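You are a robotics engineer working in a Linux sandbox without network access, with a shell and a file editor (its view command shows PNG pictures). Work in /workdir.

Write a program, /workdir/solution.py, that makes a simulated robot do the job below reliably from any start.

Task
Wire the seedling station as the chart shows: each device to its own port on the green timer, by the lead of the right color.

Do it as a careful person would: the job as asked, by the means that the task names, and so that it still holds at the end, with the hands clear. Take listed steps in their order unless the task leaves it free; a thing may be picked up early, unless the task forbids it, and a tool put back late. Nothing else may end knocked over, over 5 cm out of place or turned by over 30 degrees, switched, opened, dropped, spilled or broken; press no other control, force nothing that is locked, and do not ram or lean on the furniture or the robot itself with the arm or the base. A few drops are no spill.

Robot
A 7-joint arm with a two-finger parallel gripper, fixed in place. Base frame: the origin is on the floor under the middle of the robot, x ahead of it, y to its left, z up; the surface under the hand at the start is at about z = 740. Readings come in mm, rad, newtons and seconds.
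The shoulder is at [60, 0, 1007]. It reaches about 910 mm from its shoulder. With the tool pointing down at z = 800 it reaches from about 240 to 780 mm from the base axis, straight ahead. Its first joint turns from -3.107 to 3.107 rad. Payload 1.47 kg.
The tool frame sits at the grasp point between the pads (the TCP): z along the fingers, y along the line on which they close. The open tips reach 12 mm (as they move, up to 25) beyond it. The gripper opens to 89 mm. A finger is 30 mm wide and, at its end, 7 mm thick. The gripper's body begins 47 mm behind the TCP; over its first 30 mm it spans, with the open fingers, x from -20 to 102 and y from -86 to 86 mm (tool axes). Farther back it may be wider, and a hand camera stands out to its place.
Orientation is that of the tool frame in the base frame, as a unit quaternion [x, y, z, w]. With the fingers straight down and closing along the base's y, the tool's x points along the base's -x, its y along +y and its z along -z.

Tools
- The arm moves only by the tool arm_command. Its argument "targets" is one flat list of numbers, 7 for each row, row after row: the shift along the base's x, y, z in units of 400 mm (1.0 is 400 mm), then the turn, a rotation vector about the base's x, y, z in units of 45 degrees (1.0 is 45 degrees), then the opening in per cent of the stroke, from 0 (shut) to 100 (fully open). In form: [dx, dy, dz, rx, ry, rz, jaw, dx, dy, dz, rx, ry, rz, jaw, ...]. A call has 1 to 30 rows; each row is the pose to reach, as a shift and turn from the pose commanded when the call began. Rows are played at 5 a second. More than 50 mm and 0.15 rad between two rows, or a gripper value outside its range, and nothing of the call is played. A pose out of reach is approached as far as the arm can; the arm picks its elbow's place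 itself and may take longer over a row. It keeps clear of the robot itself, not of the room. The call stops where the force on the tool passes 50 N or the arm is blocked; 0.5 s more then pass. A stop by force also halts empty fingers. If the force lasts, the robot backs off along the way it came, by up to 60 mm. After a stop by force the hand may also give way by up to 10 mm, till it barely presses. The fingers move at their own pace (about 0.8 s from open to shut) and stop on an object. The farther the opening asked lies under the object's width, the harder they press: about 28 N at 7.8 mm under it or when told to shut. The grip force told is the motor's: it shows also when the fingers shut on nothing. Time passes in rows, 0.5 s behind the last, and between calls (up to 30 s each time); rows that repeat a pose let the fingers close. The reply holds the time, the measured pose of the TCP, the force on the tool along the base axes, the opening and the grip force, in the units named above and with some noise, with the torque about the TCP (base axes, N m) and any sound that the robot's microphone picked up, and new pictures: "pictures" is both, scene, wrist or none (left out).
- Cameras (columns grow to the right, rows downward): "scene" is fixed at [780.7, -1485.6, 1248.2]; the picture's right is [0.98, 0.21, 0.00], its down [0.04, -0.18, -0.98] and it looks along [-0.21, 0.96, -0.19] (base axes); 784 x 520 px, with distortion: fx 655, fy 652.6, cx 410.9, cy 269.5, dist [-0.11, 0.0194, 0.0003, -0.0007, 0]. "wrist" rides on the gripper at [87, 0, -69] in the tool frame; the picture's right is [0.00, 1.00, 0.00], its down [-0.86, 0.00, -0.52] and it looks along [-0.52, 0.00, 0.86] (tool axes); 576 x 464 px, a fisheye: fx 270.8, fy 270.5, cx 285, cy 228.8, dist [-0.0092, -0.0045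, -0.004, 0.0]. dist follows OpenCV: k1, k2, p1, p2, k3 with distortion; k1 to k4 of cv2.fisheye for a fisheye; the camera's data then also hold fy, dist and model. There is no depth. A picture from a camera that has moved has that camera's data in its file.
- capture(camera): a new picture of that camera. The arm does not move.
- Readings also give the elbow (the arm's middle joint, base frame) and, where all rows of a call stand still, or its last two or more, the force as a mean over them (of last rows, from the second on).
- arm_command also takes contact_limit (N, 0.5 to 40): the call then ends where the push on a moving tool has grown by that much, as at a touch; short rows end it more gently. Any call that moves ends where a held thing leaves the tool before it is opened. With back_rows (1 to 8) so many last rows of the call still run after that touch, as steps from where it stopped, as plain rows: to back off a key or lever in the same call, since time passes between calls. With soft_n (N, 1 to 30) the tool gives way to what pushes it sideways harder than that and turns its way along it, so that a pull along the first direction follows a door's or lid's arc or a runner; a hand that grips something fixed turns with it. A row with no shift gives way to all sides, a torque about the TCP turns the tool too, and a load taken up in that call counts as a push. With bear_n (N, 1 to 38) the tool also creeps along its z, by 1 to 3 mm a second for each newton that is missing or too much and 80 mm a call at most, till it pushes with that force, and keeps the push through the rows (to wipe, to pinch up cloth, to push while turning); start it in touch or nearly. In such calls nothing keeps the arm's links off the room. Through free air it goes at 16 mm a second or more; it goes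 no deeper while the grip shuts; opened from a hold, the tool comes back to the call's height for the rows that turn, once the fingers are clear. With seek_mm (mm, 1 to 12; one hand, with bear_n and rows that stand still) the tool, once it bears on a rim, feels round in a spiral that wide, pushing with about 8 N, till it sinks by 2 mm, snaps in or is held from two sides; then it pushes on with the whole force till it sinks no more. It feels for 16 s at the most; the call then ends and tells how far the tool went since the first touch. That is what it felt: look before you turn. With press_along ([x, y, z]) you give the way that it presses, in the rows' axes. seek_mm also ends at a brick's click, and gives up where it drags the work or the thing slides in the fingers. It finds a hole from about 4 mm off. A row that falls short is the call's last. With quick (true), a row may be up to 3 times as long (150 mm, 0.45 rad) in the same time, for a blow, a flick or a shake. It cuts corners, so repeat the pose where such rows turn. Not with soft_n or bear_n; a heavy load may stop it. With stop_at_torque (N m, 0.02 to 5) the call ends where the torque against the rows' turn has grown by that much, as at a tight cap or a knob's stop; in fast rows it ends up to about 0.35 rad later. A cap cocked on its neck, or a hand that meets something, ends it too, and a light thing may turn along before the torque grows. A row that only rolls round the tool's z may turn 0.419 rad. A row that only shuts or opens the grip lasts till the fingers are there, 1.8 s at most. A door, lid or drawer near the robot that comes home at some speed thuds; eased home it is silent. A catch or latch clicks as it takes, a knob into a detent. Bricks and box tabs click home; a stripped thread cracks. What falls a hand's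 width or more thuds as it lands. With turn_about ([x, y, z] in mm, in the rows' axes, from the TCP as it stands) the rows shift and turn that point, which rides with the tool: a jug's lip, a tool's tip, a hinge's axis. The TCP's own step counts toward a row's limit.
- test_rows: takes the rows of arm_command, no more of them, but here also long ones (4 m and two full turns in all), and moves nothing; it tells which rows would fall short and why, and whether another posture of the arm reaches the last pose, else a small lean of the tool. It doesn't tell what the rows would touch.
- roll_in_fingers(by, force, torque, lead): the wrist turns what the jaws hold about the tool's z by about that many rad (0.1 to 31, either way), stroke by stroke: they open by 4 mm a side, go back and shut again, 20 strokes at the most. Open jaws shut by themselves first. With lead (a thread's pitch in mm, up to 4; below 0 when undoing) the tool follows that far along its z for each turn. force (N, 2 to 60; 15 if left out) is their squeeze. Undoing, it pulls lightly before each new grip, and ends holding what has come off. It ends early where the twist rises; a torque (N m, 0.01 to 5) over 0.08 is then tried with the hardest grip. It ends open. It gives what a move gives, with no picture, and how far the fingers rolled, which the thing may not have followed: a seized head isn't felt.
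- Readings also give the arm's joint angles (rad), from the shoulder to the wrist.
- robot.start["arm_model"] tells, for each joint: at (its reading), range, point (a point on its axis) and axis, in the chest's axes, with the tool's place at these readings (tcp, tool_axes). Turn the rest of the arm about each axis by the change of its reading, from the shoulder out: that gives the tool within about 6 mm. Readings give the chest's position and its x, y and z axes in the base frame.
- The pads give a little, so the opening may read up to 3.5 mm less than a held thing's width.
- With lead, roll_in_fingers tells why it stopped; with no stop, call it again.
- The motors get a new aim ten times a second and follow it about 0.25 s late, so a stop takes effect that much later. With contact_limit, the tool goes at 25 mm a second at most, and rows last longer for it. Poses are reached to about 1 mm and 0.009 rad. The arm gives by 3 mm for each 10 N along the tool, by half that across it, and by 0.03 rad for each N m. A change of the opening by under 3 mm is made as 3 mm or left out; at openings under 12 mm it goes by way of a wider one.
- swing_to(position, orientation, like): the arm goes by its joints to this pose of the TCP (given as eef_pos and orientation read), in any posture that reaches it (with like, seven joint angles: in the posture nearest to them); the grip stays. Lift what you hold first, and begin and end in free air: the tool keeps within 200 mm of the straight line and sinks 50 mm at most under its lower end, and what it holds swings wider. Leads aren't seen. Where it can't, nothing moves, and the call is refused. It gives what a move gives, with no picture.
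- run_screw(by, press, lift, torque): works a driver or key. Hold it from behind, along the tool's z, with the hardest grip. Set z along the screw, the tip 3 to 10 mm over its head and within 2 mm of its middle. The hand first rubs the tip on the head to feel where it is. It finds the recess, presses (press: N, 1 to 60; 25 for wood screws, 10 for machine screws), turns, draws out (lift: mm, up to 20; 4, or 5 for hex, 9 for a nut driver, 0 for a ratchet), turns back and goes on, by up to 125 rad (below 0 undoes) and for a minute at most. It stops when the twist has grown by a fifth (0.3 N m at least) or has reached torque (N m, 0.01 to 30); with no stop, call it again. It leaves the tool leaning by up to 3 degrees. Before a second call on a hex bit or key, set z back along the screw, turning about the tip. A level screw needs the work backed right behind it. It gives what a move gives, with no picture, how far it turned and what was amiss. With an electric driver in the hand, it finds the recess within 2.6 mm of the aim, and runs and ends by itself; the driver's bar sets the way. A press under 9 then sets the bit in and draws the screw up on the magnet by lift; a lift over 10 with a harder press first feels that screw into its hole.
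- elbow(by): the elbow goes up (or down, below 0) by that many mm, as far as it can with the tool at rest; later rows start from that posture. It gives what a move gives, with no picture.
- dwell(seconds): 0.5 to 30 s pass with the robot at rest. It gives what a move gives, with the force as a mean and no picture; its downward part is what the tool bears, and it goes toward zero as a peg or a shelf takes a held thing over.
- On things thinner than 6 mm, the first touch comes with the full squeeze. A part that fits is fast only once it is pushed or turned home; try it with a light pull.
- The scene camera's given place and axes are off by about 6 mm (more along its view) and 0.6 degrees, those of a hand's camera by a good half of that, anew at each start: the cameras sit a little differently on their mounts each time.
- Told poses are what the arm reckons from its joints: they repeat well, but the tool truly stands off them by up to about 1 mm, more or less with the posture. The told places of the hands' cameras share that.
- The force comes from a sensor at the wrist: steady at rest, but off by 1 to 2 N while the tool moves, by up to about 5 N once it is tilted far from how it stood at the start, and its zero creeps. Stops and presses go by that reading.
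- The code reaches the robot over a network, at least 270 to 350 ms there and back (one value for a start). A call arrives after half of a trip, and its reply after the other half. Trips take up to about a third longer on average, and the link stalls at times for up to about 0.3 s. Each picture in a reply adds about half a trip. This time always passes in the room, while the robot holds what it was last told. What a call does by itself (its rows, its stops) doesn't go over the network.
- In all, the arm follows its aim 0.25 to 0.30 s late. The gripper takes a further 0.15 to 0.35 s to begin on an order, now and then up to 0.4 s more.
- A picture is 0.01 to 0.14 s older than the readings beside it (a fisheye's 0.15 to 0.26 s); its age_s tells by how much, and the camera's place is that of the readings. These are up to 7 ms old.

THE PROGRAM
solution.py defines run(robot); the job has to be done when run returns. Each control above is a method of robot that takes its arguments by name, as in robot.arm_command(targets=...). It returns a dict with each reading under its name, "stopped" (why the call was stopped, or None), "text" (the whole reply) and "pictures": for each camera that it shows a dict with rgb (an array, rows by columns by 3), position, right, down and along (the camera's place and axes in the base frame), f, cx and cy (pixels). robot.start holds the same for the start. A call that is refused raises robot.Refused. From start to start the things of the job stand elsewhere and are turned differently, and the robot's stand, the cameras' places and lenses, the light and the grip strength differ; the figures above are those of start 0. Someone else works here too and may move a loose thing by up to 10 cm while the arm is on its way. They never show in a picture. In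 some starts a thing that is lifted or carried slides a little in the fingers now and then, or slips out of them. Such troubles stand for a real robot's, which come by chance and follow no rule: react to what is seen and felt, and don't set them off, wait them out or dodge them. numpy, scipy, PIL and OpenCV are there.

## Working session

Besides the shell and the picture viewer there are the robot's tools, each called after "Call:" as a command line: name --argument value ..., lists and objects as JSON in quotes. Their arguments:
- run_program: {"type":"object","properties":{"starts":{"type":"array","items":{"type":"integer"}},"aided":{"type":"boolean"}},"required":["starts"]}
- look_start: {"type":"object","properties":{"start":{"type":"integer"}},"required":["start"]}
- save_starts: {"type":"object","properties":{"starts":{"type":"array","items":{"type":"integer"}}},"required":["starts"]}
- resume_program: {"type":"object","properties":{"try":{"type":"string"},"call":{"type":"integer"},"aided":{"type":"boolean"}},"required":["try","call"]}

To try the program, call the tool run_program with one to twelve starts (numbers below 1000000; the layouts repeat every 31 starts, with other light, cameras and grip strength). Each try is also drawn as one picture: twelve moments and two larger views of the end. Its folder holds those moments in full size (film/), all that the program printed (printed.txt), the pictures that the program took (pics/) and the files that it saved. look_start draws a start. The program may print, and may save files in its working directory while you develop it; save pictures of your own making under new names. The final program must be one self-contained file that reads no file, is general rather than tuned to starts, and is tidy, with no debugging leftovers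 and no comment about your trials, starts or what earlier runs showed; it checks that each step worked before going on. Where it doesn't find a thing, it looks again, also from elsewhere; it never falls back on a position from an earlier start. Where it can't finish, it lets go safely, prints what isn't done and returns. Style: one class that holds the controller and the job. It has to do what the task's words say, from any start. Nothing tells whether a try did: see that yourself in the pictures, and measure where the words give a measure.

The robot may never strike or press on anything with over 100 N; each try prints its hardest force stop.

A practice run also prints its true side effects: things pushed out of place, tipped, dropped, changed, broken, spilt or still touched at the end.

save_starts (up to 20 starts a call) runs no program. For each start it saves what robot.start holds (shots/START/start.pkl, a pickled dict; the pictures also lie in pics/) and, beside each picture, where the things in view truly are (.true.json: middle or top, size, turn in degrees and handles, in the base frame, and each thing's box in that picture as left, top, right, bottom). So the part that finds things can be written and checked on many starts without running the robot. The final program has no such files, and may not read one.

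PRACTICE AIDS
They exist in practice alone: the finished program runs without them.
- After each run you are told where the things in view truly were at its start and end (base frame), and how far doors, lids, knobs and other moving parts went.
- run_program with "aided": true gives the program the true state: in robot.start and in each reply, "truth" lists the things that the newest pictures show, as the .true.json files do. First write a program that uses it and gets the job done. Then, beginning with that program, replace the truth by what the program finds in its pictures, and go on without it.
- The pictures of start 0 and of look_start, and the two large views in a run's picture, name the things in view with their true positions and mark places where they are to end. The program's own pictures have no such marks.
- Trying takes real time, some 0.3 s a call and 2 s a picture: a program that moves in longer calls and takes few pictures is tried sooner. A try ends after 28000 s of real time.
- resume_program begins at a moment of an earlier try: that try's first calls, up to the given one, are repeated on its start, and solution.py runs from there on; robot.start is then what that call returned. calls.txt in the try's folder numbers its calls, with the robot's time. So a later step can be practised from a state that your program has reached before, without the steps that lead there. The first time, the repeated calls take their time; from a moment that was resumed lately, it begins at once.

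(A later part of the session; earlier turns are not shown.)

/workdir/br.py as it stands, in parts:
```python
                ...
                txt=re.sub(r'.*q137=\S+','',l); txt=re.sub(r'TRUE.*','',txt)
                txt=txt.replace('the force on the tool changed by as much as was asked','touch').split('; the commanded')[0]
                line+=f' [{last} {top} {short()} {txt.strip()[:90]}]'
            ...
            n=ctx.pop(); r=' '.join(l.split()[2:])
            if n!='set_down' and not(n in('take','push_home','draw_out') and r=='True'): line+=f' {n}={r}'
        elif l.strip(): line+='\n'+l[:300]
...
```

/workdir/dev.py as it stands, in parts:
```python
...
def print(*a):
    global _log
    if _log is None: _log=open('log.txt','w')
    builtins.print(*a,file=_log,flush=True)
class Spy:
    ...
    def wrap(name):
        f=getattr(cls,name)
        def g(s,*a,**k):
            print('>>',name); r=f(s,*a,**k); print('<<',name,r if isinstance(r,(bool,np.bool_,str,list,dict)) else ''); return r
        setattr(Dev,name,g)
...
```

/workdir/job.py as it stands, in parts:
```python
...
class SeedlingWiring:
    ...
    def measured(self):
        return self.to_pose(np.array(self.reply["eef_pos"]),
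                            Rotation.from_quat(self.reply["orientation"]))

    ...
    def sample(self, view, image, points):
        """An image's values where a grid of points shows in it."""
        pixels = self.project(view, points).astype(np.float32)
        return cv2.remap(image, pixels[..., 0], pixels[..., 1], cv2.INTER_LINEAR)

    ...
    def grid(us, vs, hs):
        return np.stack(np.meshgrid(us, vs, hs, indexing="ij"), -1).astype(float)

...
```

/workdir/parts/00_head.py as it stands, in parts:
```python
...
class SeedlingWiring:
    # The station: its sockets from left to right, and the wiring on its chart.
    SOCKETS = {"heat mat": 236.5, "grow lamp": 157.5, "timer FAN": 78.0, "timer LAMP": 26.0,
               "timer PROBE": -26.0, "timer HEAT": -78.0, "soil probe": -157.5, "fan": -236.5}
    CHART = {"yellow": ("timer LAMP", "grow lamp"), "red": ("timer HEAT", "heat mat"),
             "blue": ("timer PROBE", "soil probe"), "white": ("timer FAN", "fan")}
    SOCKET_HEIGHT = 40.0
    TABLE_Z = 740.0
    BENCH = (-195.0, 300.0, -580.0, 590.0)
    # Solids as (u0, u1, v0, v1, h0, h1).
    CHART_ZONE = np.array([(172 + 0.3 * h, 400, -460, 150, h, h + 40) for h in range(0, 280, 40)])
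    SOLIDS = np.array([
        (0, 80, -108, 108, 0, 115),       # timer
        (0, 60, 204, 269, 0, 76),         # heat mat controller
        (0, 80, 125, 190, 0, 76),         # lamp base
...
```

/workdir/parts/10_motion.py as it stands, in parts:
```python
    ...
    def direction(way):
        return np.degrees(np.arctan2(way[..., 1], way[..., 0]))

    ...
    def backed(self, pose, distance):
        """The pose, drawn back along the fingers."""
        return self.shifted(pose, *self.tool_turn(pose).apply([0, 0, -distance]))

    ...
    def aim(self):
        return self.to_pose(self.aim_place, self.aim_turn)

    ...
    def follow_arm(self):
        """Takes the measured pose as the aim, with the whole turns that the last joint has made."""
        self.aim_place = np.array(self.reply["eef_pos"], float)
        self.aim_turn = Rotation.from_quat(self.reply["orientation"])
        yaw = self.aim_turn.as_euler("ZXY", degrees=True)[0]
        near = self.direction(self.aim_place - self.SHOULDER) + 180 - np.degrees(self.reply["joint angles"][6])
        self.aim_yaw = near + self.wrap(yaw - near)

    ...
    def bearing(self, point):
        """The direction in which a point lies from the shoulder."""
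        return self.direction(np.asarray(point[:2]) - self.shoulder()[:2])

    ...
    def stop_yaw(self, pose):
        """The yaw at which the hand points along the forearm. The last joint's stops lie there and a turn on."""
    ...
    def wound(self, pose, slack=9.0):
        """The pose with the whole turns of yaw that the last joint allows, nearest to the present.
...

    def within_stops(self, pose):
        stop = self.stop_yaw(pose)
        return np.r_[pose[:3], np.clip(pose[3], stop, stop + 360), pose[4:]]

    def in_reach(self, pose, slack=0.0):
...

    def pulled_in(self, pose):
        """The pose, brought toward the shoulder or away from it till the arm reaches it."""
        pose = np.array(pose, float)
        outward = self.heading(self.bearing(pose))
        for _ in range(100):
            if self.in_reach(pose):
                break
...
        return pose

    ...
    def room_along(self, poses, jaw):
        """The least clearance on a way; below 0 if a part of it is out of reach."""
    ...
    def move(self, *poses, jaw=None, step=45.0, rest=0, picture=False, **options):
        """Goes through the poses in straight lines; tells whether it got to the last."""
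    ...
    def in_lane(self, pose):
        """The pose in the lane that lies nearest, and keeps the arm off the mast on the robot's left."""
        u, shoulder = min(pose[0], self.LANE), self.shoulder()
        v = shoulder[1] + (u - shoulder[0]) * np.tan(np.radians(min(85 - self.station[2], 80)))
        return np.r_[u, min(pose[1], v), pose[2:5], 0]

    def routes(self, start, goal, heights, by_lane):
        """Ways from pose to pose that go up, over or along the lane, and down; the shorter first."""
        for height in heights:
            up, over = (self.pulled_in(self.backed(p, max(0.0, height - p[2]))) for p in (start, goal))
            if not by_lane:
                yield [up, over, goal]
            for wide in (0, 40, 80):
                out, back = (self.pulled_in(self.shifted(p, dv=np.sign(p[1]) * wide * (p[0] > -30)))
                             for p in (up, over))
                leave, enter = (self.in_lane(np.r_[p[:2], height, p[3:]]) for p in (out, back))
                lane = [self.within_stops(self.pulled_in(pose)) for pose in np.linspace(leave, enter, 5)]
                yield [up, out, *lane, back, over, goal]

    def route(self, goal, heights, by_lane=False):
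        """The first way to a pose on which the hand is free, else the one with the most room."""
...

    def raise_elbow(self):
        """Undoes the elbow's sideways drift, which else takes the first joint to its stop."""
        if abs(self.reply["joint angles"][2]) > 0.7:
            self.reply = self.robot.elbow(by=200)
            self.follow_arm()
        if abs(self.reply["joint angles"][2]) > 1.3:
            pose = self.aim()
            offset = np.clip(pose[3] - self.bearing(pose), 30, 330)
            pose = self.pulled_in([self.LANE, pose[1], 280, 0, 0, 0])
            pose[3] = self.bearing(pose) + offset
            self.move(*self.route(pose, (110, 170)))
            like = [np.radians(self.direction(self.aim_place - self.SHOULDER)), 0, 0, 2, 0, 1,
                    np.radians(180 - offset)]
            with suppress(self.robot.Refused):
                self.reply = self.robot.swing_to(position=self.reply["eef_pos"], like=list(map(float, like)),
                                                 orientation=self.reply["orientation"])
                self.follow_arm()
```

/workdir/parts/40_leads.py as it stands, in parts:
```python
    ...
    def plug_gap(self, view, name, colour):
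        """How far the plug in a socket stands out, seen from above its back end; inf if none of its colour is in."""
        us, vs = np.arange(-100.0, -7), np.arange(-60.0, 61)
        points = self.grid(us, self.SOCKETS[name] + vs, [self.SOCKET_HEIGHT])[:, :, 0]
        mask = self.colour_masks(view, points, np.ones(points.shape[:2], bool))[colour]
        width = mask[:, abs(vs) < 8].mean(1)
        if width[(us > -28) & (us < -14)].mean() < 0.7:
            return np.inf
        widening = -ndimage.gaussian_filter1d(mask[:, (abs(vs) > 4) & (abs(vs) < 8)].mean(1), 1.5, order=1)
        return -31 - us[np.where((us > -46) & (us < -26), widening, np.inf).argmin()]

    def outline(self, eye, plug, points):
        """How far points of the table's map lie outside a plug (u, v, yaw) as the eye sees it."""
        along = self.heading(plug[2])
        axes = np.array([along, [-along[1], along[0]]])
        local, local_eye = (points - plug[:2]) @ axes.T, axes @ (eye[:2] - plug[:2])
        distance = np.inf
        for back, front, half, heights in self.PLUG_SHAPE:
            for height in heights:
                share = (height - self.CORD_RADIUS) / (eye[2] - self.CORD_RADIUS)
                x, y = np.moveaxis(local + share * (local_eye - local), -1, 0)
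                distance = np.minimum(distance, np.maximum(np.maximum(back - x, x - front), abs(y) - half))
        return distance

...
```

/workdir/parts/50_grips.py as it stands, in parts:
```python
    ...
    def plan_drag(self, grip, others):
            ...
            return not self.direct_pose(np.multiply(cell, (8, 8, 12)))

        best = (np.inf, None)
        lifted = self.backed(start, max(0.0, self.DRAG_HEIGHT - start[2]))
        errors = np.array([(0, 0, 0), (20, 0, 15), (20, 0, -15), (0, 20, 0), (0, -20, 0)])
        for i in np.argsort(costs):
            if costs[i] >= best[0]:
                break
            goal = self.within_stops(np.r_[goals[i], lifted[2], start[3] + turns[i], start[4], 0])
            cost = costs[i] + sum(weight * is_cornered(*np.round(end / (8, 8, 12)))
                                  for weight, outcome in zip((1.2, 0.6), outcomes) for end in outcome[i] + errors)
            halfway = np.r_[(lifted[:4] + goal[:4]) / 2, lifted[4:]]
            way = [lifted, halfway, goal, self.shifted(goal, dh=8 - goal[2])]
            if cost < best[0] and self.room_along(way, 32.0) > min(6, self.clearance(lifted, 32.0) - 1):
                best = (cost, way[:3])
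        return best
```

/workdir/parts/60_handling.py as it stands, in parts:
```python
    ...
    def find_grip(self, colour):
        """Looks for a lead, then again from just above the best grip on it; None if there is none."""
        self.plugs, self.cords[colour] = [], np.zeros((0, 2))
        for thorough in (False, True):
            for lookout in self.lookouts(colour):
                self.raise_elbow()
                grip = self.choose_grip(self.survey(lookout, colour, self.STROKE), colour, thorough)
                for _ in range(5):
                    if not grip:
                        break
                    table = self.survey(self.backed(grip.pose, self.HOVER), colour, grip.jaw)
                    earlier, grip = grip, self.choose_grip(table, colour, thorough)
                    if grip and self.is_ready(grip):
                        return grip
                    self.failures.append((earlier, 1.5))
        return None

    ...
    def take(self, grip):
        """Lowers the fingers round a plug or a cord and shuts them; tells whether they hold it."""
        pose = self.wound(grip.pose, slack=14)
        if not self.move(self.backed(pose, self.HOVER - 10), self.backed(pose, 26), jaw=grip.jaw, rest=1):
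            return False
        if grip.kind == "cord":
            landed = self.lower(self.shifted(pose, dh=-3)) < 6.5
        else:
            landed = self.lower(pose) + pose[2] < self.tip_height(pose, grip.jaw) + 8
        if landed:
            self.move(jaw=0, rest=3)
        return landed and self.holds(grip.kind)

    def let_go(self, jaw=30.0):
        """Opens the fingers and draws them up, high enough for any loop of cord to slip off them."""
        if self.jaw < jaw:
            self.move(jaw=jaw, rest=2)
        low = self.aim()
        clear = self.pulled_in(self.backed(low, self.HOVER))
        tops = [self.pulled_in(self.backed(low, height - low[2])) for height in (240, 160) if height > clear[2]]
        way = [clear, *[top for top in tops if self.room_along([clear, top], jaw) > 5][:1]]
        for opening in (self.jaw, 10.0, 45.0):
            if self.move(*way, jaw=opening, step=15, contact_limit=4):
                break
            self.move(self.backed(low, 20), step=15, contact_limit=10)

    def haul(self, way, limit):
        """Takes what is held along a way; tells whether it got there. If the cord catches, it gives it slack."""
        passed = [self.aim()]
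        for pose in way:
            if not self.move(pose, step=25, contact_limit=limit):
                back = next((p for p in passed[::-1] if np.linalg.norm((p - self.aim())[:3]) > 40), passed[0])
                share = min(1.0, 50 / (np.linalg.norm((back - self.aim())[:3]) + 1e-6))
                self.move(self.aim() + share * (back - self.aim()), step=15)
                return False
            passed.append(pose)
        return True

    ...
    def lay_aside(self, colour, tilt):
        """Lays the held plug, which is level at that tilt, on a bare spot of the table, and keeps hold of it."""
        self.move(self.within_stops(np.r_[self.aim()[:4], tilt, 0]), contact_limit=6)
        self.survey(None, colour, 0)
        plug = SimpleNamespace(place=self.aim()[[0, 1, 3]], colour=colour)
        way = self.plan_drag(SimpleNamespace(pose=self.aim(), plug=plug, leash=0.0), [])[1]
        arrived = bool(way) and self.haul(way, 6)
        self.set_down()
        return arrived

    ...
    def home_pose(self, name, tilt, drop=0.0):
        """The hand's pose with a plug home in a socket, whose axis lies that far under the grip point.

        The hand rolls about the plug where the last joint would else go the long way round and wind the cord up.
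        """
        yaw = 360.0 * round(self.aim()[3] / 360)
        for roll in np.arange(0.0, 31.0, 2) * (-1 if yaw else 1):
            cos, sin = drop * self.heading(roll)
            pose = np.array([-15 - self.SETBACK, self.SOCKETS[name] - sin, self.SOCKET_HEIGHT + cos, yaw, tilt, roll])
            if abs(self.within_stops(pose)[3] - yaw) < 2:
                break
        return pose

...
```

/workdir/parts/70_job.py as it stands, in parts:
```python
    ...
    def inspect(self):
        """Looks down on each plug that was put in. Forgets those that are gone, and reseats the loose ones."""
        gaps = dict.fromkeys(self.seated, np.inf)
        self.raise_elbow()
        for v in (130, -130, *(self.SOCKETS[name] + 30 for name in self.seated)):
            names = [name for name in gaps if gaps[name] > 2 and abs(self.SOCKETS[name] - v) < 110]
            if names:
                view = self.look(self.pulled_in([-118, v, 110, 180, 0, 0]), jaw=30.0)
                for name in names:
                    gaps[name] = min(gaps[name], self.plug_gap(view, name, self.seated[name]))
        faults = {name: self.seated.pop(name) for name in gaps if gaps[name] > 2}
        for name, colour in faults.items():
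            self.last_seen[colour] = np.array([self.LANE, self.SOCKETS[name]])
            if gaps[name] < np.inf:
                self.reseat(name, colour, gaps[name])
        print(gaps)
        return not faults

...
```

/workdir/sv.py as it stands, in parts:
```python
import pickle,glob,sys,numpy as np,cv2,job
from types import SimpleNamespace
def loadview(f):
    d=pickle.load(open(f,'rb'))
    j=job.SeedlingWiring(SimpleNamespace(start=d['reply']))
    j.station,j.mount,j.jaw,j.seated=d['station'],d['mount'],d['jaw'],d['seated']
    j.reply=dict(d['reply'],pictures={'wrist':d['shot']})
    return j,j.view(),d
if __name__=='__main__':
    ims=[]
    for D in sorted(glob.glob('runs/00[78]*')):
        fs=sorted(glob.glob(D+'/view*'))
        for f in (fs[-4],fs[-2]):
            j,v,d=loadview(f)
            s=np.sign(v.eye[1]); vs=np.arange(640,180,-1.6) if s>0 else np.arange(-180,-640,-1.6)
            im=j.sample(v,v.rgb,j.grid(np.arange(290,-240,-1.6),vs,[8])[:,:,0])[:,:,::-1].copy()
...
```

View /workdir/start0/pics/000_scene.png

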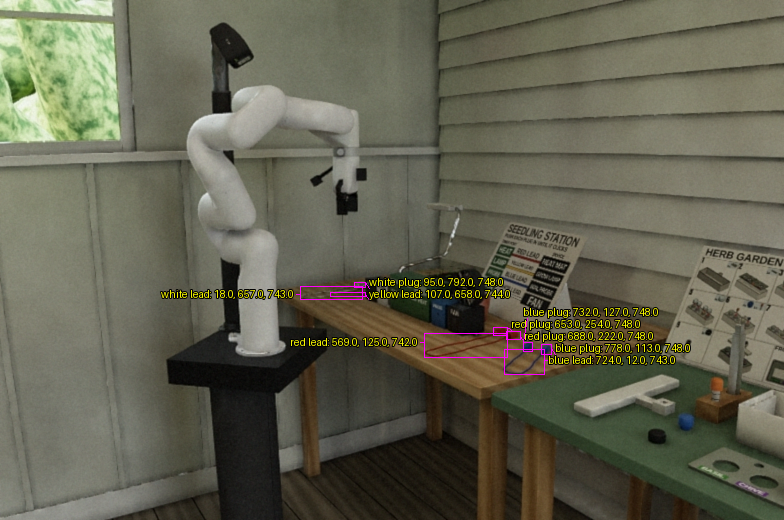

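```bash
cd /workdir && cat > t8.py <<'E'
import glob,numpy as np,cv2,sys
from sv import loadview
from scipy.spatial.transform import Rotation
def views(pat):
  for D in sorted(glob.glob(pat)):
    for f in sorted(glob.glob(D+'/view*'))[-14:]:
        j,v,d=loadview(f); p=j.measured()
        if abs(j.wrap(p[3]-180))<3 and abs(p[2]-110)<3: yield f,j,v,d
if __name__=='__main__':
  rows={}
  for f,j,v,d in views('runs/014*'):
    for name,col in j.seated.items():
        if abs(j.SOCKETS[name]-j.measured()[1])<110 and abs(abs(j.measured()[1])-130)<3:
            pts=j.grid(np.arange(5,-60,-.6),j.SOCKETS[name]+np.arange(20,-20,-.6),[40])[:,:,0]
            im=j.sample(v,v.rgb,pts)[:,:,::-1].copy(); im[60,::4]=(0,255,0)
            rows.setdefault(f.split('/')[1],{}).setdefault(name,im)
  ims=[np.hstack([r[n] for n in j.SOCKETS]) for r in rows.values()]
  print(list(rows)); cv2.imwrite('v/a.jpg',np.vstack([np.hstack(ims[i:i+3]) for i in range(0,12,3)]))
E
python t8.py
```

```text
['014_start1', '014_start10', '014_start14', '014_start17', '014_start19', '014_start25', '014_start26', '014_start29', '014_start3', '014_start4', '014_start5', '014_start6']
```

View /workdir/v/a.jpg

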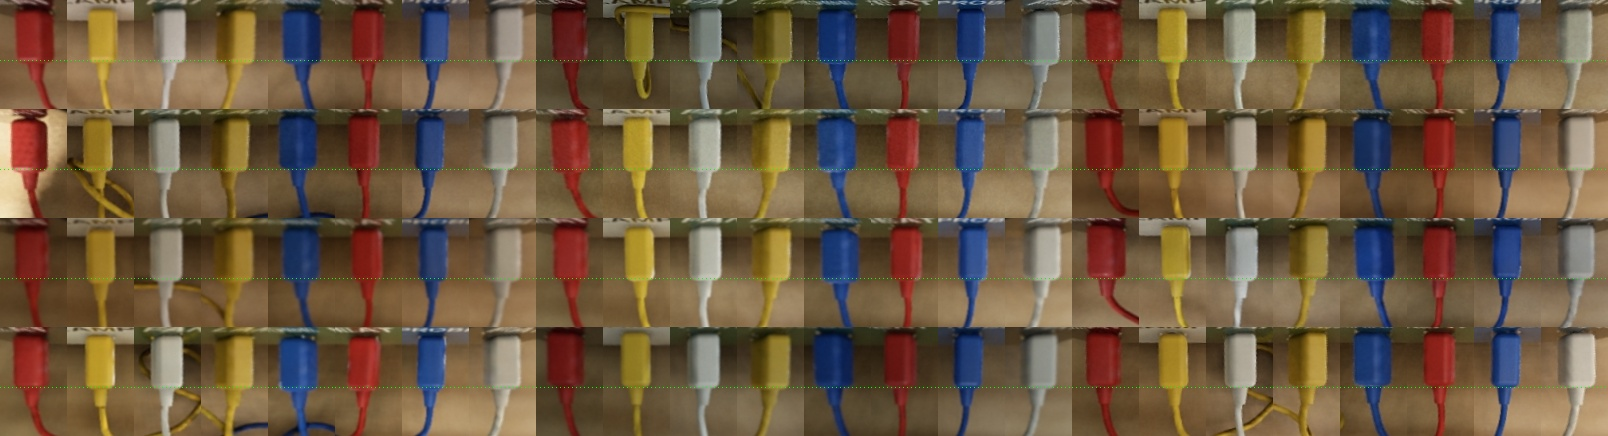

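```bash
cd /workdir && python - <<'E'
p='parts/40_leads.py'; s=open(p).read()
a=s.index("        width = mask[:, abs(vs) < 8].mean(1)"); b=s.index("    def outline(")
s=s[:a]+'''        if mask[(us > -28) & (us < -14)][:, abs(vs) < 8].mean() < 0.7:
            return np.inf
        steps = [ndimage.gaussian_filter1d(mask[:, abs(vs - side) < 2].mean(1), 1.5, order=1) for side in (-6, 6)]
        edge = np.maximum(np.minimum(*steps), 1e-6) ** 4 * (us > -46) * (us < -26)
        return -32 - np.average(us, weights=edge)

'''+s[b:]
open(p,'w').write(s)

p='parts/10_motion.py'; s=open(p).read()
s=s.replace('''    def within_stops(self, pose):
        stop = self.stop_yaw(pose)
        return np.r_[pose[:3], np.clip(pose[3], stop, stop + 360), pose[4:]]
''','''    def within_stops(self, pose, margin):
        stop = self.stop_yaw(pose)
        return np.r_[pose[:3], np.clip(pose[3], stop + margin, stop + 360 - margin), pose[4:]]
''')
s=s.replace("self.within_stops(self.pulled_in(pose)) for","self.within_stops(self.pulled_in(pose), 15) for")
s=s.replace("            if self.in_reach(pose):\n                break","            if self.in_reach(pose, -10):\n                break")
a=s.index("    def raise_elbow("); 
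s=s[:a]+'''    def raise_elbow(self):
        """Undoes the elbow's sideways drift, which else takes the arm to the mast or the first joint to its stop."""
        if 0.3 < abs(self.reply["joint angles"][2]) < 1.6:
            self.reply = self.robot.elbow(by=200)
            self.follow_arm()

    def straighten_arm(self):
        """Raises the elbow; if the shoulder has turned too far for that, the empty hand swings it back."""
        self.raise_elbow()
        if abs(self.reply["joint angles"][2]) > 1.1:
            pose = self.aim()
            offset = np.clip(pose[3] - self.bearing(pose), 30, 330)
            pose = self.pulled_in(self.in_lane(np.r_[pose[:2], 280, 0, 0, 0]))
            pose[3] = self.bearing(pose) + offset
            self.move(*self.route(pose, (110, 170)))
            like = [np.radians(self.direction(self.aim_place - self.SHOULDER)), 0, 0, 2, 0, 1,
                    np.radians(180 - offset)]
            with suppress(self.robot.Refused):
                self.reply = self.robot.swing_to(position=self.reply["eef_pos"], like=list(map(float, like)),
                                                 orientation=self.reply["orientation"])
                self.follow_arm()

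'''
open(p,'w').write(s)

p='parts/50_grips.py'; s=open(p).read()
s=s.replace("start[3] + turns[i], start[4], 0])","start[3] + turns[i], start[4], 0], 0)")
open(p,'w').write(s)

p='parts/60_handling.py'; s=open(p).read()
s=s.replace("                self.raise_elbow()\n                grip = self.choose","                self.straighten_arm()\n                grip = self.choose")
s=s.replace('''        pose = self.wound(grip.pose, slack=14)
        if not self.move(self.backed''','''        pose = self.wound(grip.pose, slack=14)
        self.raise_elbow()
        if not self.move(self.backed''')
a=s.index("        tops = [self.pulled_in("); b=s.index("    def haul(")
s=s[:a]+'''        tops = [self.within_stops(self.pulled_in(np.r_[self.backed(low, height - low[2])[:4], 0, 0]), 15)
                for height in (240, 160) if height > clear[2]]
        way = [clear, *[top for top in tops if self.room_along([clear, top], jaw) > 5][:1]]
        for opening in (self.jaw, 10.0, 45.0):
            self.move(*way, jaw=opening, step=15, contact_limit=4)
            if "force" not in (self.reply["stopped"] or ""):
                break
            self.move(clear, self.backed(low, 30), step=15, contact_limit=10)

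'''+s[b:]
s=s.replace('''        for pose in way:
            if not self.move(pose, step=25, contact_limit=limit):''','''        for pose in way:
            self.raise_elbow()
            if not self.move(pose, step=25, contact_limit=limit):''')
s=s.replace("self.within_stops(np.r_[self.aim()[:4], tilt, 0])","self.within_stops(np.r_[self.aim()[:4], tilt, 0], 0)")
s=s.replace("if abs(self.within_stops(pose)[3] - yaw) < 2:","if self.within_stops(pose, 5)[3] == yaw:")
open(p,'w').write(s)

p='parts/70_job.py'; s=open(p).read()
s=s.replace("self.raise_elbow()","self.straighten_arm()").replace("gaps[name] > 2 ","gaps[name] > 2.5 ").replace("gaps[name] > 2}","gaps[name] > 2.5}")
s=s.replace("print(gaps)","print(np.round([*gaps.values()], 1))")
open(p,'w').write(s)
p='parts/00_head.py'; s=open(p).read()
s=s.replace('''"red": ("timer HEAT", "heat mat"),
             "blue": ("timer PROBE", "soil probe"), "white"''','''"blue": ("timer PROBE", "soil probe"),
             "red": ("timer HEAT", "heat mat"), "white"''')
open(p,'w').write(s)
p='br.py'; s=open(p).read()
s=s.replace("txt=txt.replace('the force","txt=re.sub(r'out of reach, approached as far as the arm can: row \\d+ \\(row \\d+:','OOR',txt).replace('the arm would meet the robot','MAST').split('; short')[0]\n                txt=txt.replace('the force")
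s=s.replace("'push_home','draw_out')","'push_home','draw_out','insert')")
open(p,'w').write(s)
E
cat > an.sh <<'E'
# anomalies only
for d in "$@"; do python br.py $d | grep -v -E "^#[0-9]+ x[1-4] \([a-z]+,direct,[^ ]* s[0-9.]+\)  plug_in=True$|^$|^#[0-9]+ x[1-4] \([a-z,]+\[[^ ]* s[^ ]*\) $" | cut -c1-${W:-260} | sed 's/runs\///' | awk '/^==/{printf "\n%s ",$2; next} /^\[.*inspect=True/{sub(/^\[[^]]*\]/,""); printf "%s",$0; next} {printf "\n  %s",$0}'; echo -n " moves=$(python br.py $d | grep -c ',to,')"; done; echo
E
sh build.sh; python - <<'E'
import numpy as np
from t8 import views
g=[]
for f,j,v,d in views('runs/014*'):
    for name,col in j.seated.items():
        if abs(j.SOCKETS[name]-j.measured()[1])<110: g.append(j.plug_gap(v,name,col))
g=np.array(g); print(len(g),g.mean().round(2),g.std().round(2),np.sort(g)[[0,1,2,-5,-4,-3,-2,-1]].round(1))
E
python t7.py | head -3; grep -h -m1 -o "stopped in row.*changed by[^;]*" runs/014_start1/log.txt
```

```text
202 inf nan [-3.5 -2.5 -2.4  inf  inf  inf  inf  inf]
[-498.  -71.] 20:2/2 16:2/2 12:2/2 8:2/2 6:2/2 -4:2/2 -8:2/2 -12:2/2
[-497.   28.] 16:2/2 10:2/2 6:2/2 2:2/2 -6:2/2 -10:2/2 -14:2/2 -18:2/2
[-379.   69.] 12:2/2 8:2/2 2:2/2 -6:2/2 -8:2/2 -12:2/2 -16:2/2 -20:2/2
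stopped in row 6: the force on the tool changed by as much as was asked
numpy/_core/_methods.py:190: RuntimeWarning: invalid value encountered in subtract
  x = asanyarray(arr - arrmean)
```

```bash
cd /workdir && python - <<'E' 2>&1 | tail -30
import numpy as np
from t8 import views
for f,j,v,d in views('runs/014_start[12]'+'*'):
    print(f[9:],j.measured()[:3].round(),np.round([j.plug_gap(v,n,c) for n,c in j.seated.items() if abs(j.SOCKETS[n]-j.measured()[1])<110],1))
E
```

```text
start14/view_304.pkl [-118. -206.  110.] [ 0.9 -0. ]
start17/view_305.pkl [-117.  188.  110.] [ 1.2 -0.2]
start17/view_306.pkl [-118.   56.  111.] [ 4.9  1.  -0.9  1. ]
start17/view_307.pkl [-119.  -49.  110.] [ 1.9 -1.   4.  -3.5]
start17/view_308.pkl [-118.  268.  110.] [0.9]
start17/view_309.pkl [-118. -128.  110.] [-0.9  4.  -0.7 -1.6]
start17/view_310.pkl [-118.    4.  110.] [-2.5  0.9 -2.2  2.2]
start17/view_311.pkl [-118.  108.  110.] [8.3 2.2 1. ]
start17/view_332.pkl [-118.  130.  110.] [ 0.6 -2.4  1.1 11.5]
start17/view_333.pkl [-118. -131.  111.] [-0.1  4.  -0.8 -2. ]
start17/view_334.pkl [-118.   57.  110.] [ 2.2 -0.3  1.2  1. ]
start17/view_335.pkl [-118.  -49.  110.] [ 0.8 -1.   4.1 -1.8]
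start17/view_336.pkl [-118.  267.  110.] [0.9 1.8]
start17/view_337.pkl [-118.  108.  111.] [ 4.3  1.5 -0.5]
start19/view_302.pkl [-118.  129.  110.] [0.2 0.8 1.8 0.5]
start19/view_303.pkl [-119. -130.  110.] [-0.1  0.1 -0.6  inf]
start19/view_304.pkl [-117. -128.  110.] [-1.1  0.4 -0.5  inf]
start19/view_305.pkl [-118. -206.  110.] [-0.4 -0.5]
start25/view_288.pkl [-118.  130.  110.] [-0.6  1.   0.8 -0.7]
start25/view_289.pkl [-118. -131.  110.] [ 0.1 -0.5  0.7  inf]
start25/view_290.pkl [-118. -127.  109.] [-0.5 -0.8  0.4  inf]
start25/view_291.pkl [-117. -207.  111.] [ 0.1 -0.8]
start26/view_312.pkl [-118.  130.  110.] [1.4 2.3 1.5 1. ]
start26/view_313.pkl [-118. -131.  110.] [0.9 0.5 0.5 inf]
start26/view_314.pkl [-118. -126.  111.] [0.7 0.6 0.5]
start26/view_315.pkl [-119. -207.  110.] [-0.   0.6]
start29/view_306.pkl [-118.  130.  111.] [0.1 1.1 1.3 0.3]
start29/view_307.pkl [-118. -130.  110.] [-0.2 -0.5  2.2  inf]
start29/view_308.pkl [-117. -127.  110.] [ 0.1 -0.6  1.5  inf]
start29/view_309.pkl [-118. -207.  110.] [-0.2 -0.4]
```

```bash
cd /workdir && wc -l parts/*.py && cat parts/00_head.py parts/10_motion.py parts/20_camera.py
```

```text
   80 parts/00_head.py
  266 parts/10_motion.py
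   55 parts/20_camera.py
  130 parts/30_station.py
  192 parts/40_leads.py
  195 parts/50_grips.py
  202 parts/60_handling.py
   52 parts/70_job.py
    3 parts/99_tail.py
 1175 total
"""Wires the seedling station: four leads, each from a timer port to its device.

Places are given in the station's frame, in mm: u into the front faces, v to
the left along them, h above the table, from the foot of the timer's front.
A hand pose is (u, v, h, yaw, tilt, roll) of the point that holds a plug's axis.
Yaw is where a held plug points, tilt leans the finger tips that way, and roll
leans them to the left of it (degrees).
"""
from contextlib import suppress
from functools import lru_cache
from itertools import product
from types import SimpleNamespace

import cv2
import numpy as np
from scipy import ndimage
from scipy.optimize import least_squares, minimize
from scipy.sparse.csgraph import dijkstra
from scipy.spatial.distance import cdist
from scipy.spatial.transform import Rotation


class SeedlingWiring:
    # The station: its sockets from left to right, and the wiring on its chart.
    SOCKETS = {"heat mat": 236.5, "grow lamp": 157.5, "timer FAN": 78.0, "timer LAMP": 26.0,
               "timer PROBE": -26.0, "timer HEAT": -78.0, "soil probe": -157.5, "fan": -236.5}
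    CHART = {"yellow": ("timer LAMP", "grow lamp"), "blue": ("timer PROBE", "soil probe"),
             "red": ("timer HEAT", "heat mat"), "white": ("timer FAN", "fan")}
    SOCKET_HEIGHT = 40.0
    TABLE_Z = 740.0
    BENCH = (-195.0, 300.0, -580.0, 590.0)
    # Solids as (u0, u1, v0, v1, h0, h1).
    CHART_ZONE = np.array([(172 + 0.3 * h, 400, -460, 150, h, h + 40) for h in range(0, 280, 40)])
    SOLIDS = np.array([
        (0, 80, -108, 108, 0, 115),       # timer
        (0, 60, 204, 269, 0, 76),         # heat mat controller
        (0, 80, 125, 190, 0, 76),         # lamp base
        (0, 80, -190, -125, 0, 76),       # probe box
        (0, 80, -269, -204, 0, 76),       # fan base
        (33, 70, -291, -182, 100, 162),   # fan ring
        (33, 70, -278, -195, 76, 186),
        (102, 184, -197, -115, 0, 72),    # pot
        (50, 150, -163, -151, 72, 135),   # probe wire
        (48, 110, 150, 165, 76, 190),     # lamp arm
        (100, 330, 150, 165, 160, 340),
        (185, 380, 165, 308, 0, 62),      # seed tray
        (26, 54, 269, 290, 0, 7),         # screw tabs
        (26, 54, -290, -269, 0, 7),
    ], float)

    # A lead. Its plug's body, sleeve and first bit of cord as (back, front, half width, heights).
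    CORD_RADIUS = 2.0
    PLUG_WIDTH = 16.0
    PLUG_SHAPE = ((-15, 15, 8, (0, 4, 8, 12, 16)), (-26, -15, 4, (6, 10)), (-36, -26, 2, (7,)))

    # The robot.
    SHOULDER = np.array([60.0, 0.0, 1007.0])
    GRIP_DEPTH = 20.5    # from the TCP to a held plug's axis
    TIP_DEPTH = 25.0     # from the TCP to the tips, at small openings
    STROKE = 89.0
    TILT = 15.0
    SETBACK = 6.0        # from a plug's middle back to where it is held
    HOVER = 60.0         # how far from a grip the hand takes its last look
    DRAG_HEIGHT = 30.0
    LANE = -120.0        # u of the free lane in front of the station

    def __init__(self, robot):
        self.robot = robot
        self.reply = robot.start
        self.station = np.zeros(3)       # x, y and yaw in the base frame
        self.mount = np.zeros(6)         # correction of the wrist camera's turn and place
        self.jaw = self.STROKE
        self.follow_arm()
        self.seated = {}                 # socket: colour of the plug in it
        self.cords = {colour: np.zeros((0, 2)) for colour in self.CHART}    # points where a lead showed
        self.last_seen = {}              # colour: where its loose end was last
        self.plugs = []                  # the loose plugs of the lead in work
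        self.failures = []               # grips on it that came to nothing, each with a weight
        self.drags = 0                   # how often it has been moved

    # ------------------------------------------------------------------ frames

    @staticmethod
    def heading(yaw):
        return np.array([np.cos(np.radians(yaw)), np.sin(np.radians(yaw))])

    @staticmethod
    def direction(way):
        return np.degrees(np.arctan2(way[..., 1], way[..., 0]))

    @staticmethod
    def wrap(angle):
        return (angle + 180.0) % 360.0 - 180.0

    @staticmethod
    def tool_turn(pose):
        return Rotation.from_euler("ZXY", [pose[3], pose[5], 180.0 - pose[4]], degrees=True)

    @staticmethod
    def shifted(pose, du=0.0, dv=0.0, dh=0.0):
        return pose + np.array([du, dv, dh, 0, 0, 0])

    def backed(self, pose, distance):
        """The pose, drawn back along the fingers."""
        return self.shifted(pose, *self.tool_turn(pose).apply([0, 0, -distance]))

    def station_frame(self, station=None):
        x, y, yaw = self.station if station is None else station
        return np.array([x, y, self.TABLE_Z]), Rotation.from_euler("z", yaw, degrees=True)

    def to_base(self, pose):
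        """The TCP's place and turn in the base frame for a hand pose."""
        origin, frame = self.station_frame()
        turn = frame * self.tool_turn(pose)
        return origin + frame.apply(pose[:3]) - turn.apply([0, 0, self.GRIP_DEPTH]), turn

    def to_pose(self, place, turn):
        origin, frame = self.station_frame()
        yaw, roll, pitch = (frame.inv() * turn).as_euler("ZXY", degrees=True)
        near = self.aim_yaw - self.station[2]
        point = frame.inv().apply(place + turn.apply([0, 0, self.GRIP_DEPTH]) - origin)
        return np.r_[point, near + self.wrap(yaw - near), self.wrap(180.0 - pitch), roll]

    def aim(self):
        return self.to_pose(self.aim_place, self.aim_turn)

    def measured(self):
        return self.to_pose(np.array(self.reply["eef_pos"]),
                            Rotation.from_quat(self.reply["orientation"]))

    def follow_arm(self):
        """Takes the measured pose as the aim, with the whole turns that the last joint has made."""
        self.aim_place = np.array(self.reply["eef_pos"], float)
        self.aim_turn = Rotation.from_quat(self.reply["orientation"])
        yaw = self.aim_turn.as_euler("ZXY", degrees=True)[0]
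        near = self.direction(self.aim_place - self.SHOULDER) + 180 - np.degrees(self.reply["joint angles"][6])
        self.aim_yaw = near + self.wrap(yaw - near)

    def force(self):
        force = self.reply.get("mean force", self.reply["force"])
        return self.station_frame()[1].inv().apply(force)

    def shoulder(self):
        (x, y), (cos, sin) = self.SHOULDER[:2] - self.station[:2], self.heading(self.station[2])
        return np.array([cos * x + sin * y, cos * y - sin * x, self.SHOULDER[2] - self.TABLE_Z])

    def bearing(self, point):
        """The direction in which a point lies from the shoulder."""
        return self.direction(np.asarray(point[:2]) - self.shoulder()[:2])

    def wrist(self, pose):
        """The way from the shoulder to the wrist, and how far the arm stretches for it."""
        along = self.tool_turn(pose).apply([0, 0, 1])
        span = pose[:3] - (247 + self.GRIP_DEPTH) * along - self.shoulder()
        axial = span @ along
        return span, np.hypot(np.linalg.norm(span - axial * along) - 76, axial)

    def stop_yaw(self, pose):
        """The yaw at which the hand points along the forearm. The last joint's stops lie there and a turn on."""
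        span, stretch = self.wrist(pose)
        level, stretch = np.hypot(*span[:2]), np.clip(stretch, 100, 648)
        bend = 13 + np.degrees(np.arccos((351 ** 2 - 298 ** 2 + stretch ** 2) / (702 * stretch)))
        cos, sin = self.heading(np.degrees(np.arctan2(span[2], level - 60)) - bend)
        forearm = self.tool_turn(pose).inv().apply(np.r_[cos * span[:2] / level, sin])
        bearing = self.bearing(pose)
        return bearing + self.wrap(pose[3] - self.direction(-forearm) - bearing)

    def wound(self, pose, slack=9.0):
        """The pose with the whole turns of yaw that the last joint allows, nearest to the present.

        The elbow makes up for a little slack beyond the stops.
        """
        stop, now = self.stop_yaw(pose), self.aim()[3]
        offset = self.wrap(pose[3] - stop)
        yaws = [stop + turn for turn in (offset, offset + 360) if -slack <= turn <= 360 + slack]
        return np.r_[pose[:3], min(yaws, key=lambda yaw: abs(yaw - now)), pose[4:]]

    def within_stops(self, pose, margin):
        stop = self.stop_yaw(pose)
        return np.r_[pose[:3], np.clip(pose[3], stop + margin, stop + 360 - margin), pose[4:]]

    def in_reach(self, pose, slack=0.0):
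        return 155 - slack < self.wrist(pose)[1] < 630 + slack

    def pulled_in(self, pose):
        """The pose, brought toward the shoulder or away from it till the arm reaches it."""
        pose = np.array(pose, float)
        outward = self.heading(self.bearing(pose))
        for _ in range(100):
            if self.in_reach(pose, -10):
                break
            pose[:2] += outward * (5 if self.wrist(pose)[1] < 400 else -5)
        return pose

    # ------------------------------------------------------------------ room for the hand

    def hand_solids(self, jaw):
        """The hand's body and fingers as boxes in the tool frame, at an opening in mm."""
        half = jaw / 2
        tip = self.TIP_DEPTH - 13 * max(0.0, (jaw - 20) / 69) ** 2
        body = [(-38, 38, -52, 52, -160, -70), (-46, 46, -46, 46, -250, -160),
                (30, 103, -20, 20, -110, -47), (-66, -38, -22, 22, -140, -92)]
        fingers = [(-16, 16, *sorted((side * half, side * (half + reach))), top, bottom)
                   for side in (-1, 1)
                   for reach, top, bottom in ((7, tip - 20, tip), (14, tip - 48, tip - 16),
                                              (26, tip - 75, tip - 42), (45, -100, tip - 62))]
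        return np.array(body, float), np.array(fingers, float)

    @lru_cache(maxsize=None)
    def hand_points(self, jaw):
        """Points on the hand's surface, from the grip point, in the tool's axes."""
        points = []
        for box in np.vstack(self.hand_solids(jaw)).reshape(-1, 3, 2):
            ticks = [np.linspace(low, high, 2 + int((high - low) // 28)) for low, high in box]
            block = self.grid(*ticks).reshape(-1, 3)
            points.append(block[((block == box[:, 0]) | (block == box[:, 1])).any(1)])
        return np.vstack(points) - [0, 0, self.GRIP_DEPTH]

    def solids(self):
        """The station's solids and the plugs that are in it."""
        plugs = [(-42, 0, self.SOCKETS[name] - 9, self.SOCKETS[name] + 9, 31, 49) for name in self.seated]
        return np.vstack([self.SOLIDS, *plugs])

    @staticmethod
    def distance_to(boxes, points):
        squares = 0.0
        for axis in range(3):
            x = points[:, axis, None]
            squares += np.maximum(np.maximum(boxes[:, 2 * axis] - x, x - boxes[:, 2 * axis + 1]), 0) ** 2
        return np.sqrt(squares.min(1))

    def clearance(self, pose, jaw):
        """How far the hand stays from the station and its chart."""
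        points = self.hand_points(round(jaw)) @ self.tool_turn(pose).as_matrix().T + pose[:3]
        return self.distance_to(np.vstack([self.solids(), self.CHART_ZONE]), points).min()

    def room_along(self, poses, jaw):
        """The least clearance on a way; below 0 if a part of it is out of reach."""
        room = np.inf
        for start, goal in zip(poses, poses[1:]):
            change = goal - start
            count = 2 + int(max(np.linalg.norm(change[:3]) / 15, np.linalg.norm(change[3:]) / 8))
            for pose in np.linspace(start, goal, count)[1:]:
                room = min(room, self.clearance(pose, jaw) if self.in_reach(pose, 6) else -1)
                if room <= 0:
                    return room
        return room

    # ------------------------------------------------------------------ motion

    def move(self, *poses, jaw=None, step=45.0, rest=0, picture=False, **options):
        """Goes through the poses in straight lines; tells whether it got to the last."""
        self.jaw = self.jaw if jaw is None else jaw
        path, last = [], self.aim()
        for pose in poses:
            change = pose - last
            turn = np.radians(abs(change[3:]).sum())
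            count = int(np.ceil(max((np.linalg.norm(change[:3]) + 25 * turn) / step, turn / 0.135)))
            path += [last + change * (i + 1) / count for i in range(count)]
            last = pose
        path += [last] * max(rest, 2 * picture, not path)
        for first in range(0, len(path), 30):
            if picture and first + 30 >= len(path):
                options["pictures"] = "wrist"
            if not self.play(path[first:first + 30], **options):
                return False
        return True

    def play(self, path, pressing=False, **options):
        """Sends one call. The next one starts from the measured pose, unless a push is kept up."""
        goals = [self.to_base(pose) for pose in path]
        rows = [np.r_[(place - self.aim_place) / 400,
                      (turn * self.aim_turn.inv()).as_rotvec() / (np.pi / 4),
                      np.clip(100 * self.jaw / self.STROKE, 0, 100)] for place, turn in goals]
        self.reply = self.robot.arm_command(targets=np.ravel(rows).tolist(), **options)
        arrived = not self.reply["stopped"] and "out of reach" not in self.reply["text"]
        self.follow_arm()
        if arrived and pressing:
            self.aim_place, self.aim_turn = goals[-1]
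        return arrived

    def in_lane(self, pose):
        """The pose in the lane that lies nearest, and keeps the arm off the mast on the robot's left."""
        u, shoulder = min(pose[0], self.LANE), self.shoulder()
        v = shoulder[1] + (u - shoulder[0]) * np.tan(np.radians(min(85 - self.station[2], 80)))
        return np.r_[u, min(pose[1], v), pose[2:5], 0]

    def routes(self, start, goal, heights, by_lane):
        """Ways from pose to pose that go up, over or along the lane, and down; the shorter first."""
        for height in heights:
            up, over = (self.pulled_in(self.backed(p, max(0.0, height - p[2]))) for p in (start, goal))
            if not by_lane:
                yield [up, over, goal]
            for wide in (0, 40, 80):
                out, back = (self.pulled_in(self.shifted(p, dv=np.sign(p[1]) * wide * (p[0] > -30)))
                             for p in (up, over))
                leave, enter = (self.in_lane(np.r_[p[:2], height, p[3:]]) for p in (out, back))
                lane = [self.within_stops(self.pulled_in(pose), 15) for pose in np.linspace(leave, enter, 5)]
                yield [up, out, *lane, back, over, goal]

    def route(self, goal, heights, by_lane=False):
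        """The first way to a pose on which the hand is free, else the one with the most room."""
        start, best = self.aim(), (-np.inf, None)
        jaw = max(self.jaw, self.reply["opening"])
        enough = max(2.0, min(15.0, self.clearance(start, jaw), self.clearance(goal, jaw)) - 3)
        for way in self.routes(start, goal, heights, by_lane):
            room = self.room_along([start, *way], jaw)
            if room >= enough:
                return way
            best = max(best, (room, way), key=lambda option: option[0])
        return best[1]

    def travel(self, goal, jaw=None, **options):
        """Takes the empty hand to a pose. It narrows before it goes, and opens when it is there."""
        jaw = self.jaw if jaw is None else jaw
        self.jaw = min(self.jaw, jaw)
        goal = self.wound(np.array(goal, float))
        change = goal - self.aim()
        near = np.hypot(*change[:2]) < 70 and abs(change[3]) < 60
        way = self.route(goal, (50, 110, 170, 230)[not near:])
        if jaw > self.jaw:
            return self.move(*way) and self.move(jaw=jaw, **options)
        return self.move(*way, **options)

    def raise_elbow(self):
        """Undoes the elbow's sideways drift, which else takes the arm to the mast or the first joint to its stop."""
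        if 0.3 < abs(self.reply["joint angles"][2]) < 1.6:
            self.reply = self.robot.elbow(by=200)
            self.follow_arm()

    def straighten_arm(self):
        """Raises the elbow; if the shoulder has turned too far for that, the empty hand swings it back."""
        self.raise_elbow()
        if abs(self.reply["joint angles"][2]) > 1.1:
            pose = self.aim()
            offset = np.clip(pose[3] - self.bearing(pose), 30, 330)
            pose = self.pulled_in(self.in_lane(np.r_[pose[:2], 280, 0, 0, 0]))
            pose[3] = self.bearing(pose) + offset
            self.move(*self.route(pose, (110, 170)))
            like = [np.radians(self.direction(self.aim_place - self.SHOULDER)), 0, 0, 2, 0, 1,
                    np.radians(180 - offset)]
            with suppress(self.robot.Refused):
                self.reply = self.robot.swing_to(position=self.reply["eef_pos"], like=list(map(float, like)),
                                                 orientation=self.reply["orientation"])
                self.follow_arm()

    # ------------------------------------------------------------------ camera

    def view(self, shot=None, station=None, mount=None):
        """A wrist picture with its corrected camera, in the station's frame."""
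        shot = self.reply["pictures"]["wrist"] if shot is None else shot
        mount = self.mount if mount is None else mount
        origin, frame = self.station_frame(station)
        told = np.array([shot["right"], shot["down"], shot["along"]], float)
        axes = Rotation.from_rotvec(mount[:3]).as_matrix() @ told @ frame.as_matrix()
        eye = frame.inv().apply(shot["position"] + mount[3:] @ told - origin)
        return SimpleNamespace(shot=shot, rgb=shot["rgb"], axes=axes, eye=eye)

    def look(self, pose=None, **options):
        """The view from a pose, or from as near to it as the arm got."""
        if pose is None or not self.travel(pose, picture=True, **options):
            self.move(picture=True)
        if "wrist" not in self.reply.get("pictures", {}):
            return self.view(self.robot.capture(camera="wrist")["pictures"]["wrist"])
        return self.view()

    @staticmethod
    def lens(shot, angle):
        return angle * np.polyval([*shot["dist"][3::-1], 1.0], angle * angle)

    def project(self, view, points):
        shot = view.shot
        x, y, z = np.moveaxis((points - view.eye) @ view.axes.T, -1, 0)
        radius = np.hypot(x, y) + 1e-9
        scale = self.lens(shot, np.minimum(np.arctan2(radius, z), 1.4)) / radius
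        return np.stack([shot["cx"] + shot["f"] * scale * x, shot["cy"] + shot["fy"] * scale * y], -1)

    def rays(self, view, pixels):
        shot = view.shot
        x, y = (pixels[..., 0] - shot["cx"]) / shot["f"], (pixels[..., 1] - shot["cy"]) / shot["fy"]
        radius = np.hypot(x, y) + 1e-9
        angle = radius
        for _ in range(4):
            angle = angle * radius / self.lens(shot, np.minimum(angle, 1.4))
        side = np.sin(angle) / radius
        return np.stack([side * x, side * y, np.cos(angle)], -1) @ view.axes

    def sample(self, view, image, points):
        """An image's values where a grid of points shows in it."""
        pixels = self.project(view, points).astype(np.float32)
        return cv2.remap(image, pixels[..., 0], pixels[..., 1], cv2.INTER_LINEAR)

    @staticmethod
    def grid(us, vs, hs):
        return np.stack(np.meshgrid(us, vs, hs, indexing="ij"), -1).astype(float)

    @staticmethod
    def above(value, level, width):
        """A soft threshold."""
        return 0.5 + 0.5 * np.tanh((value - level) / (2 * width))
```

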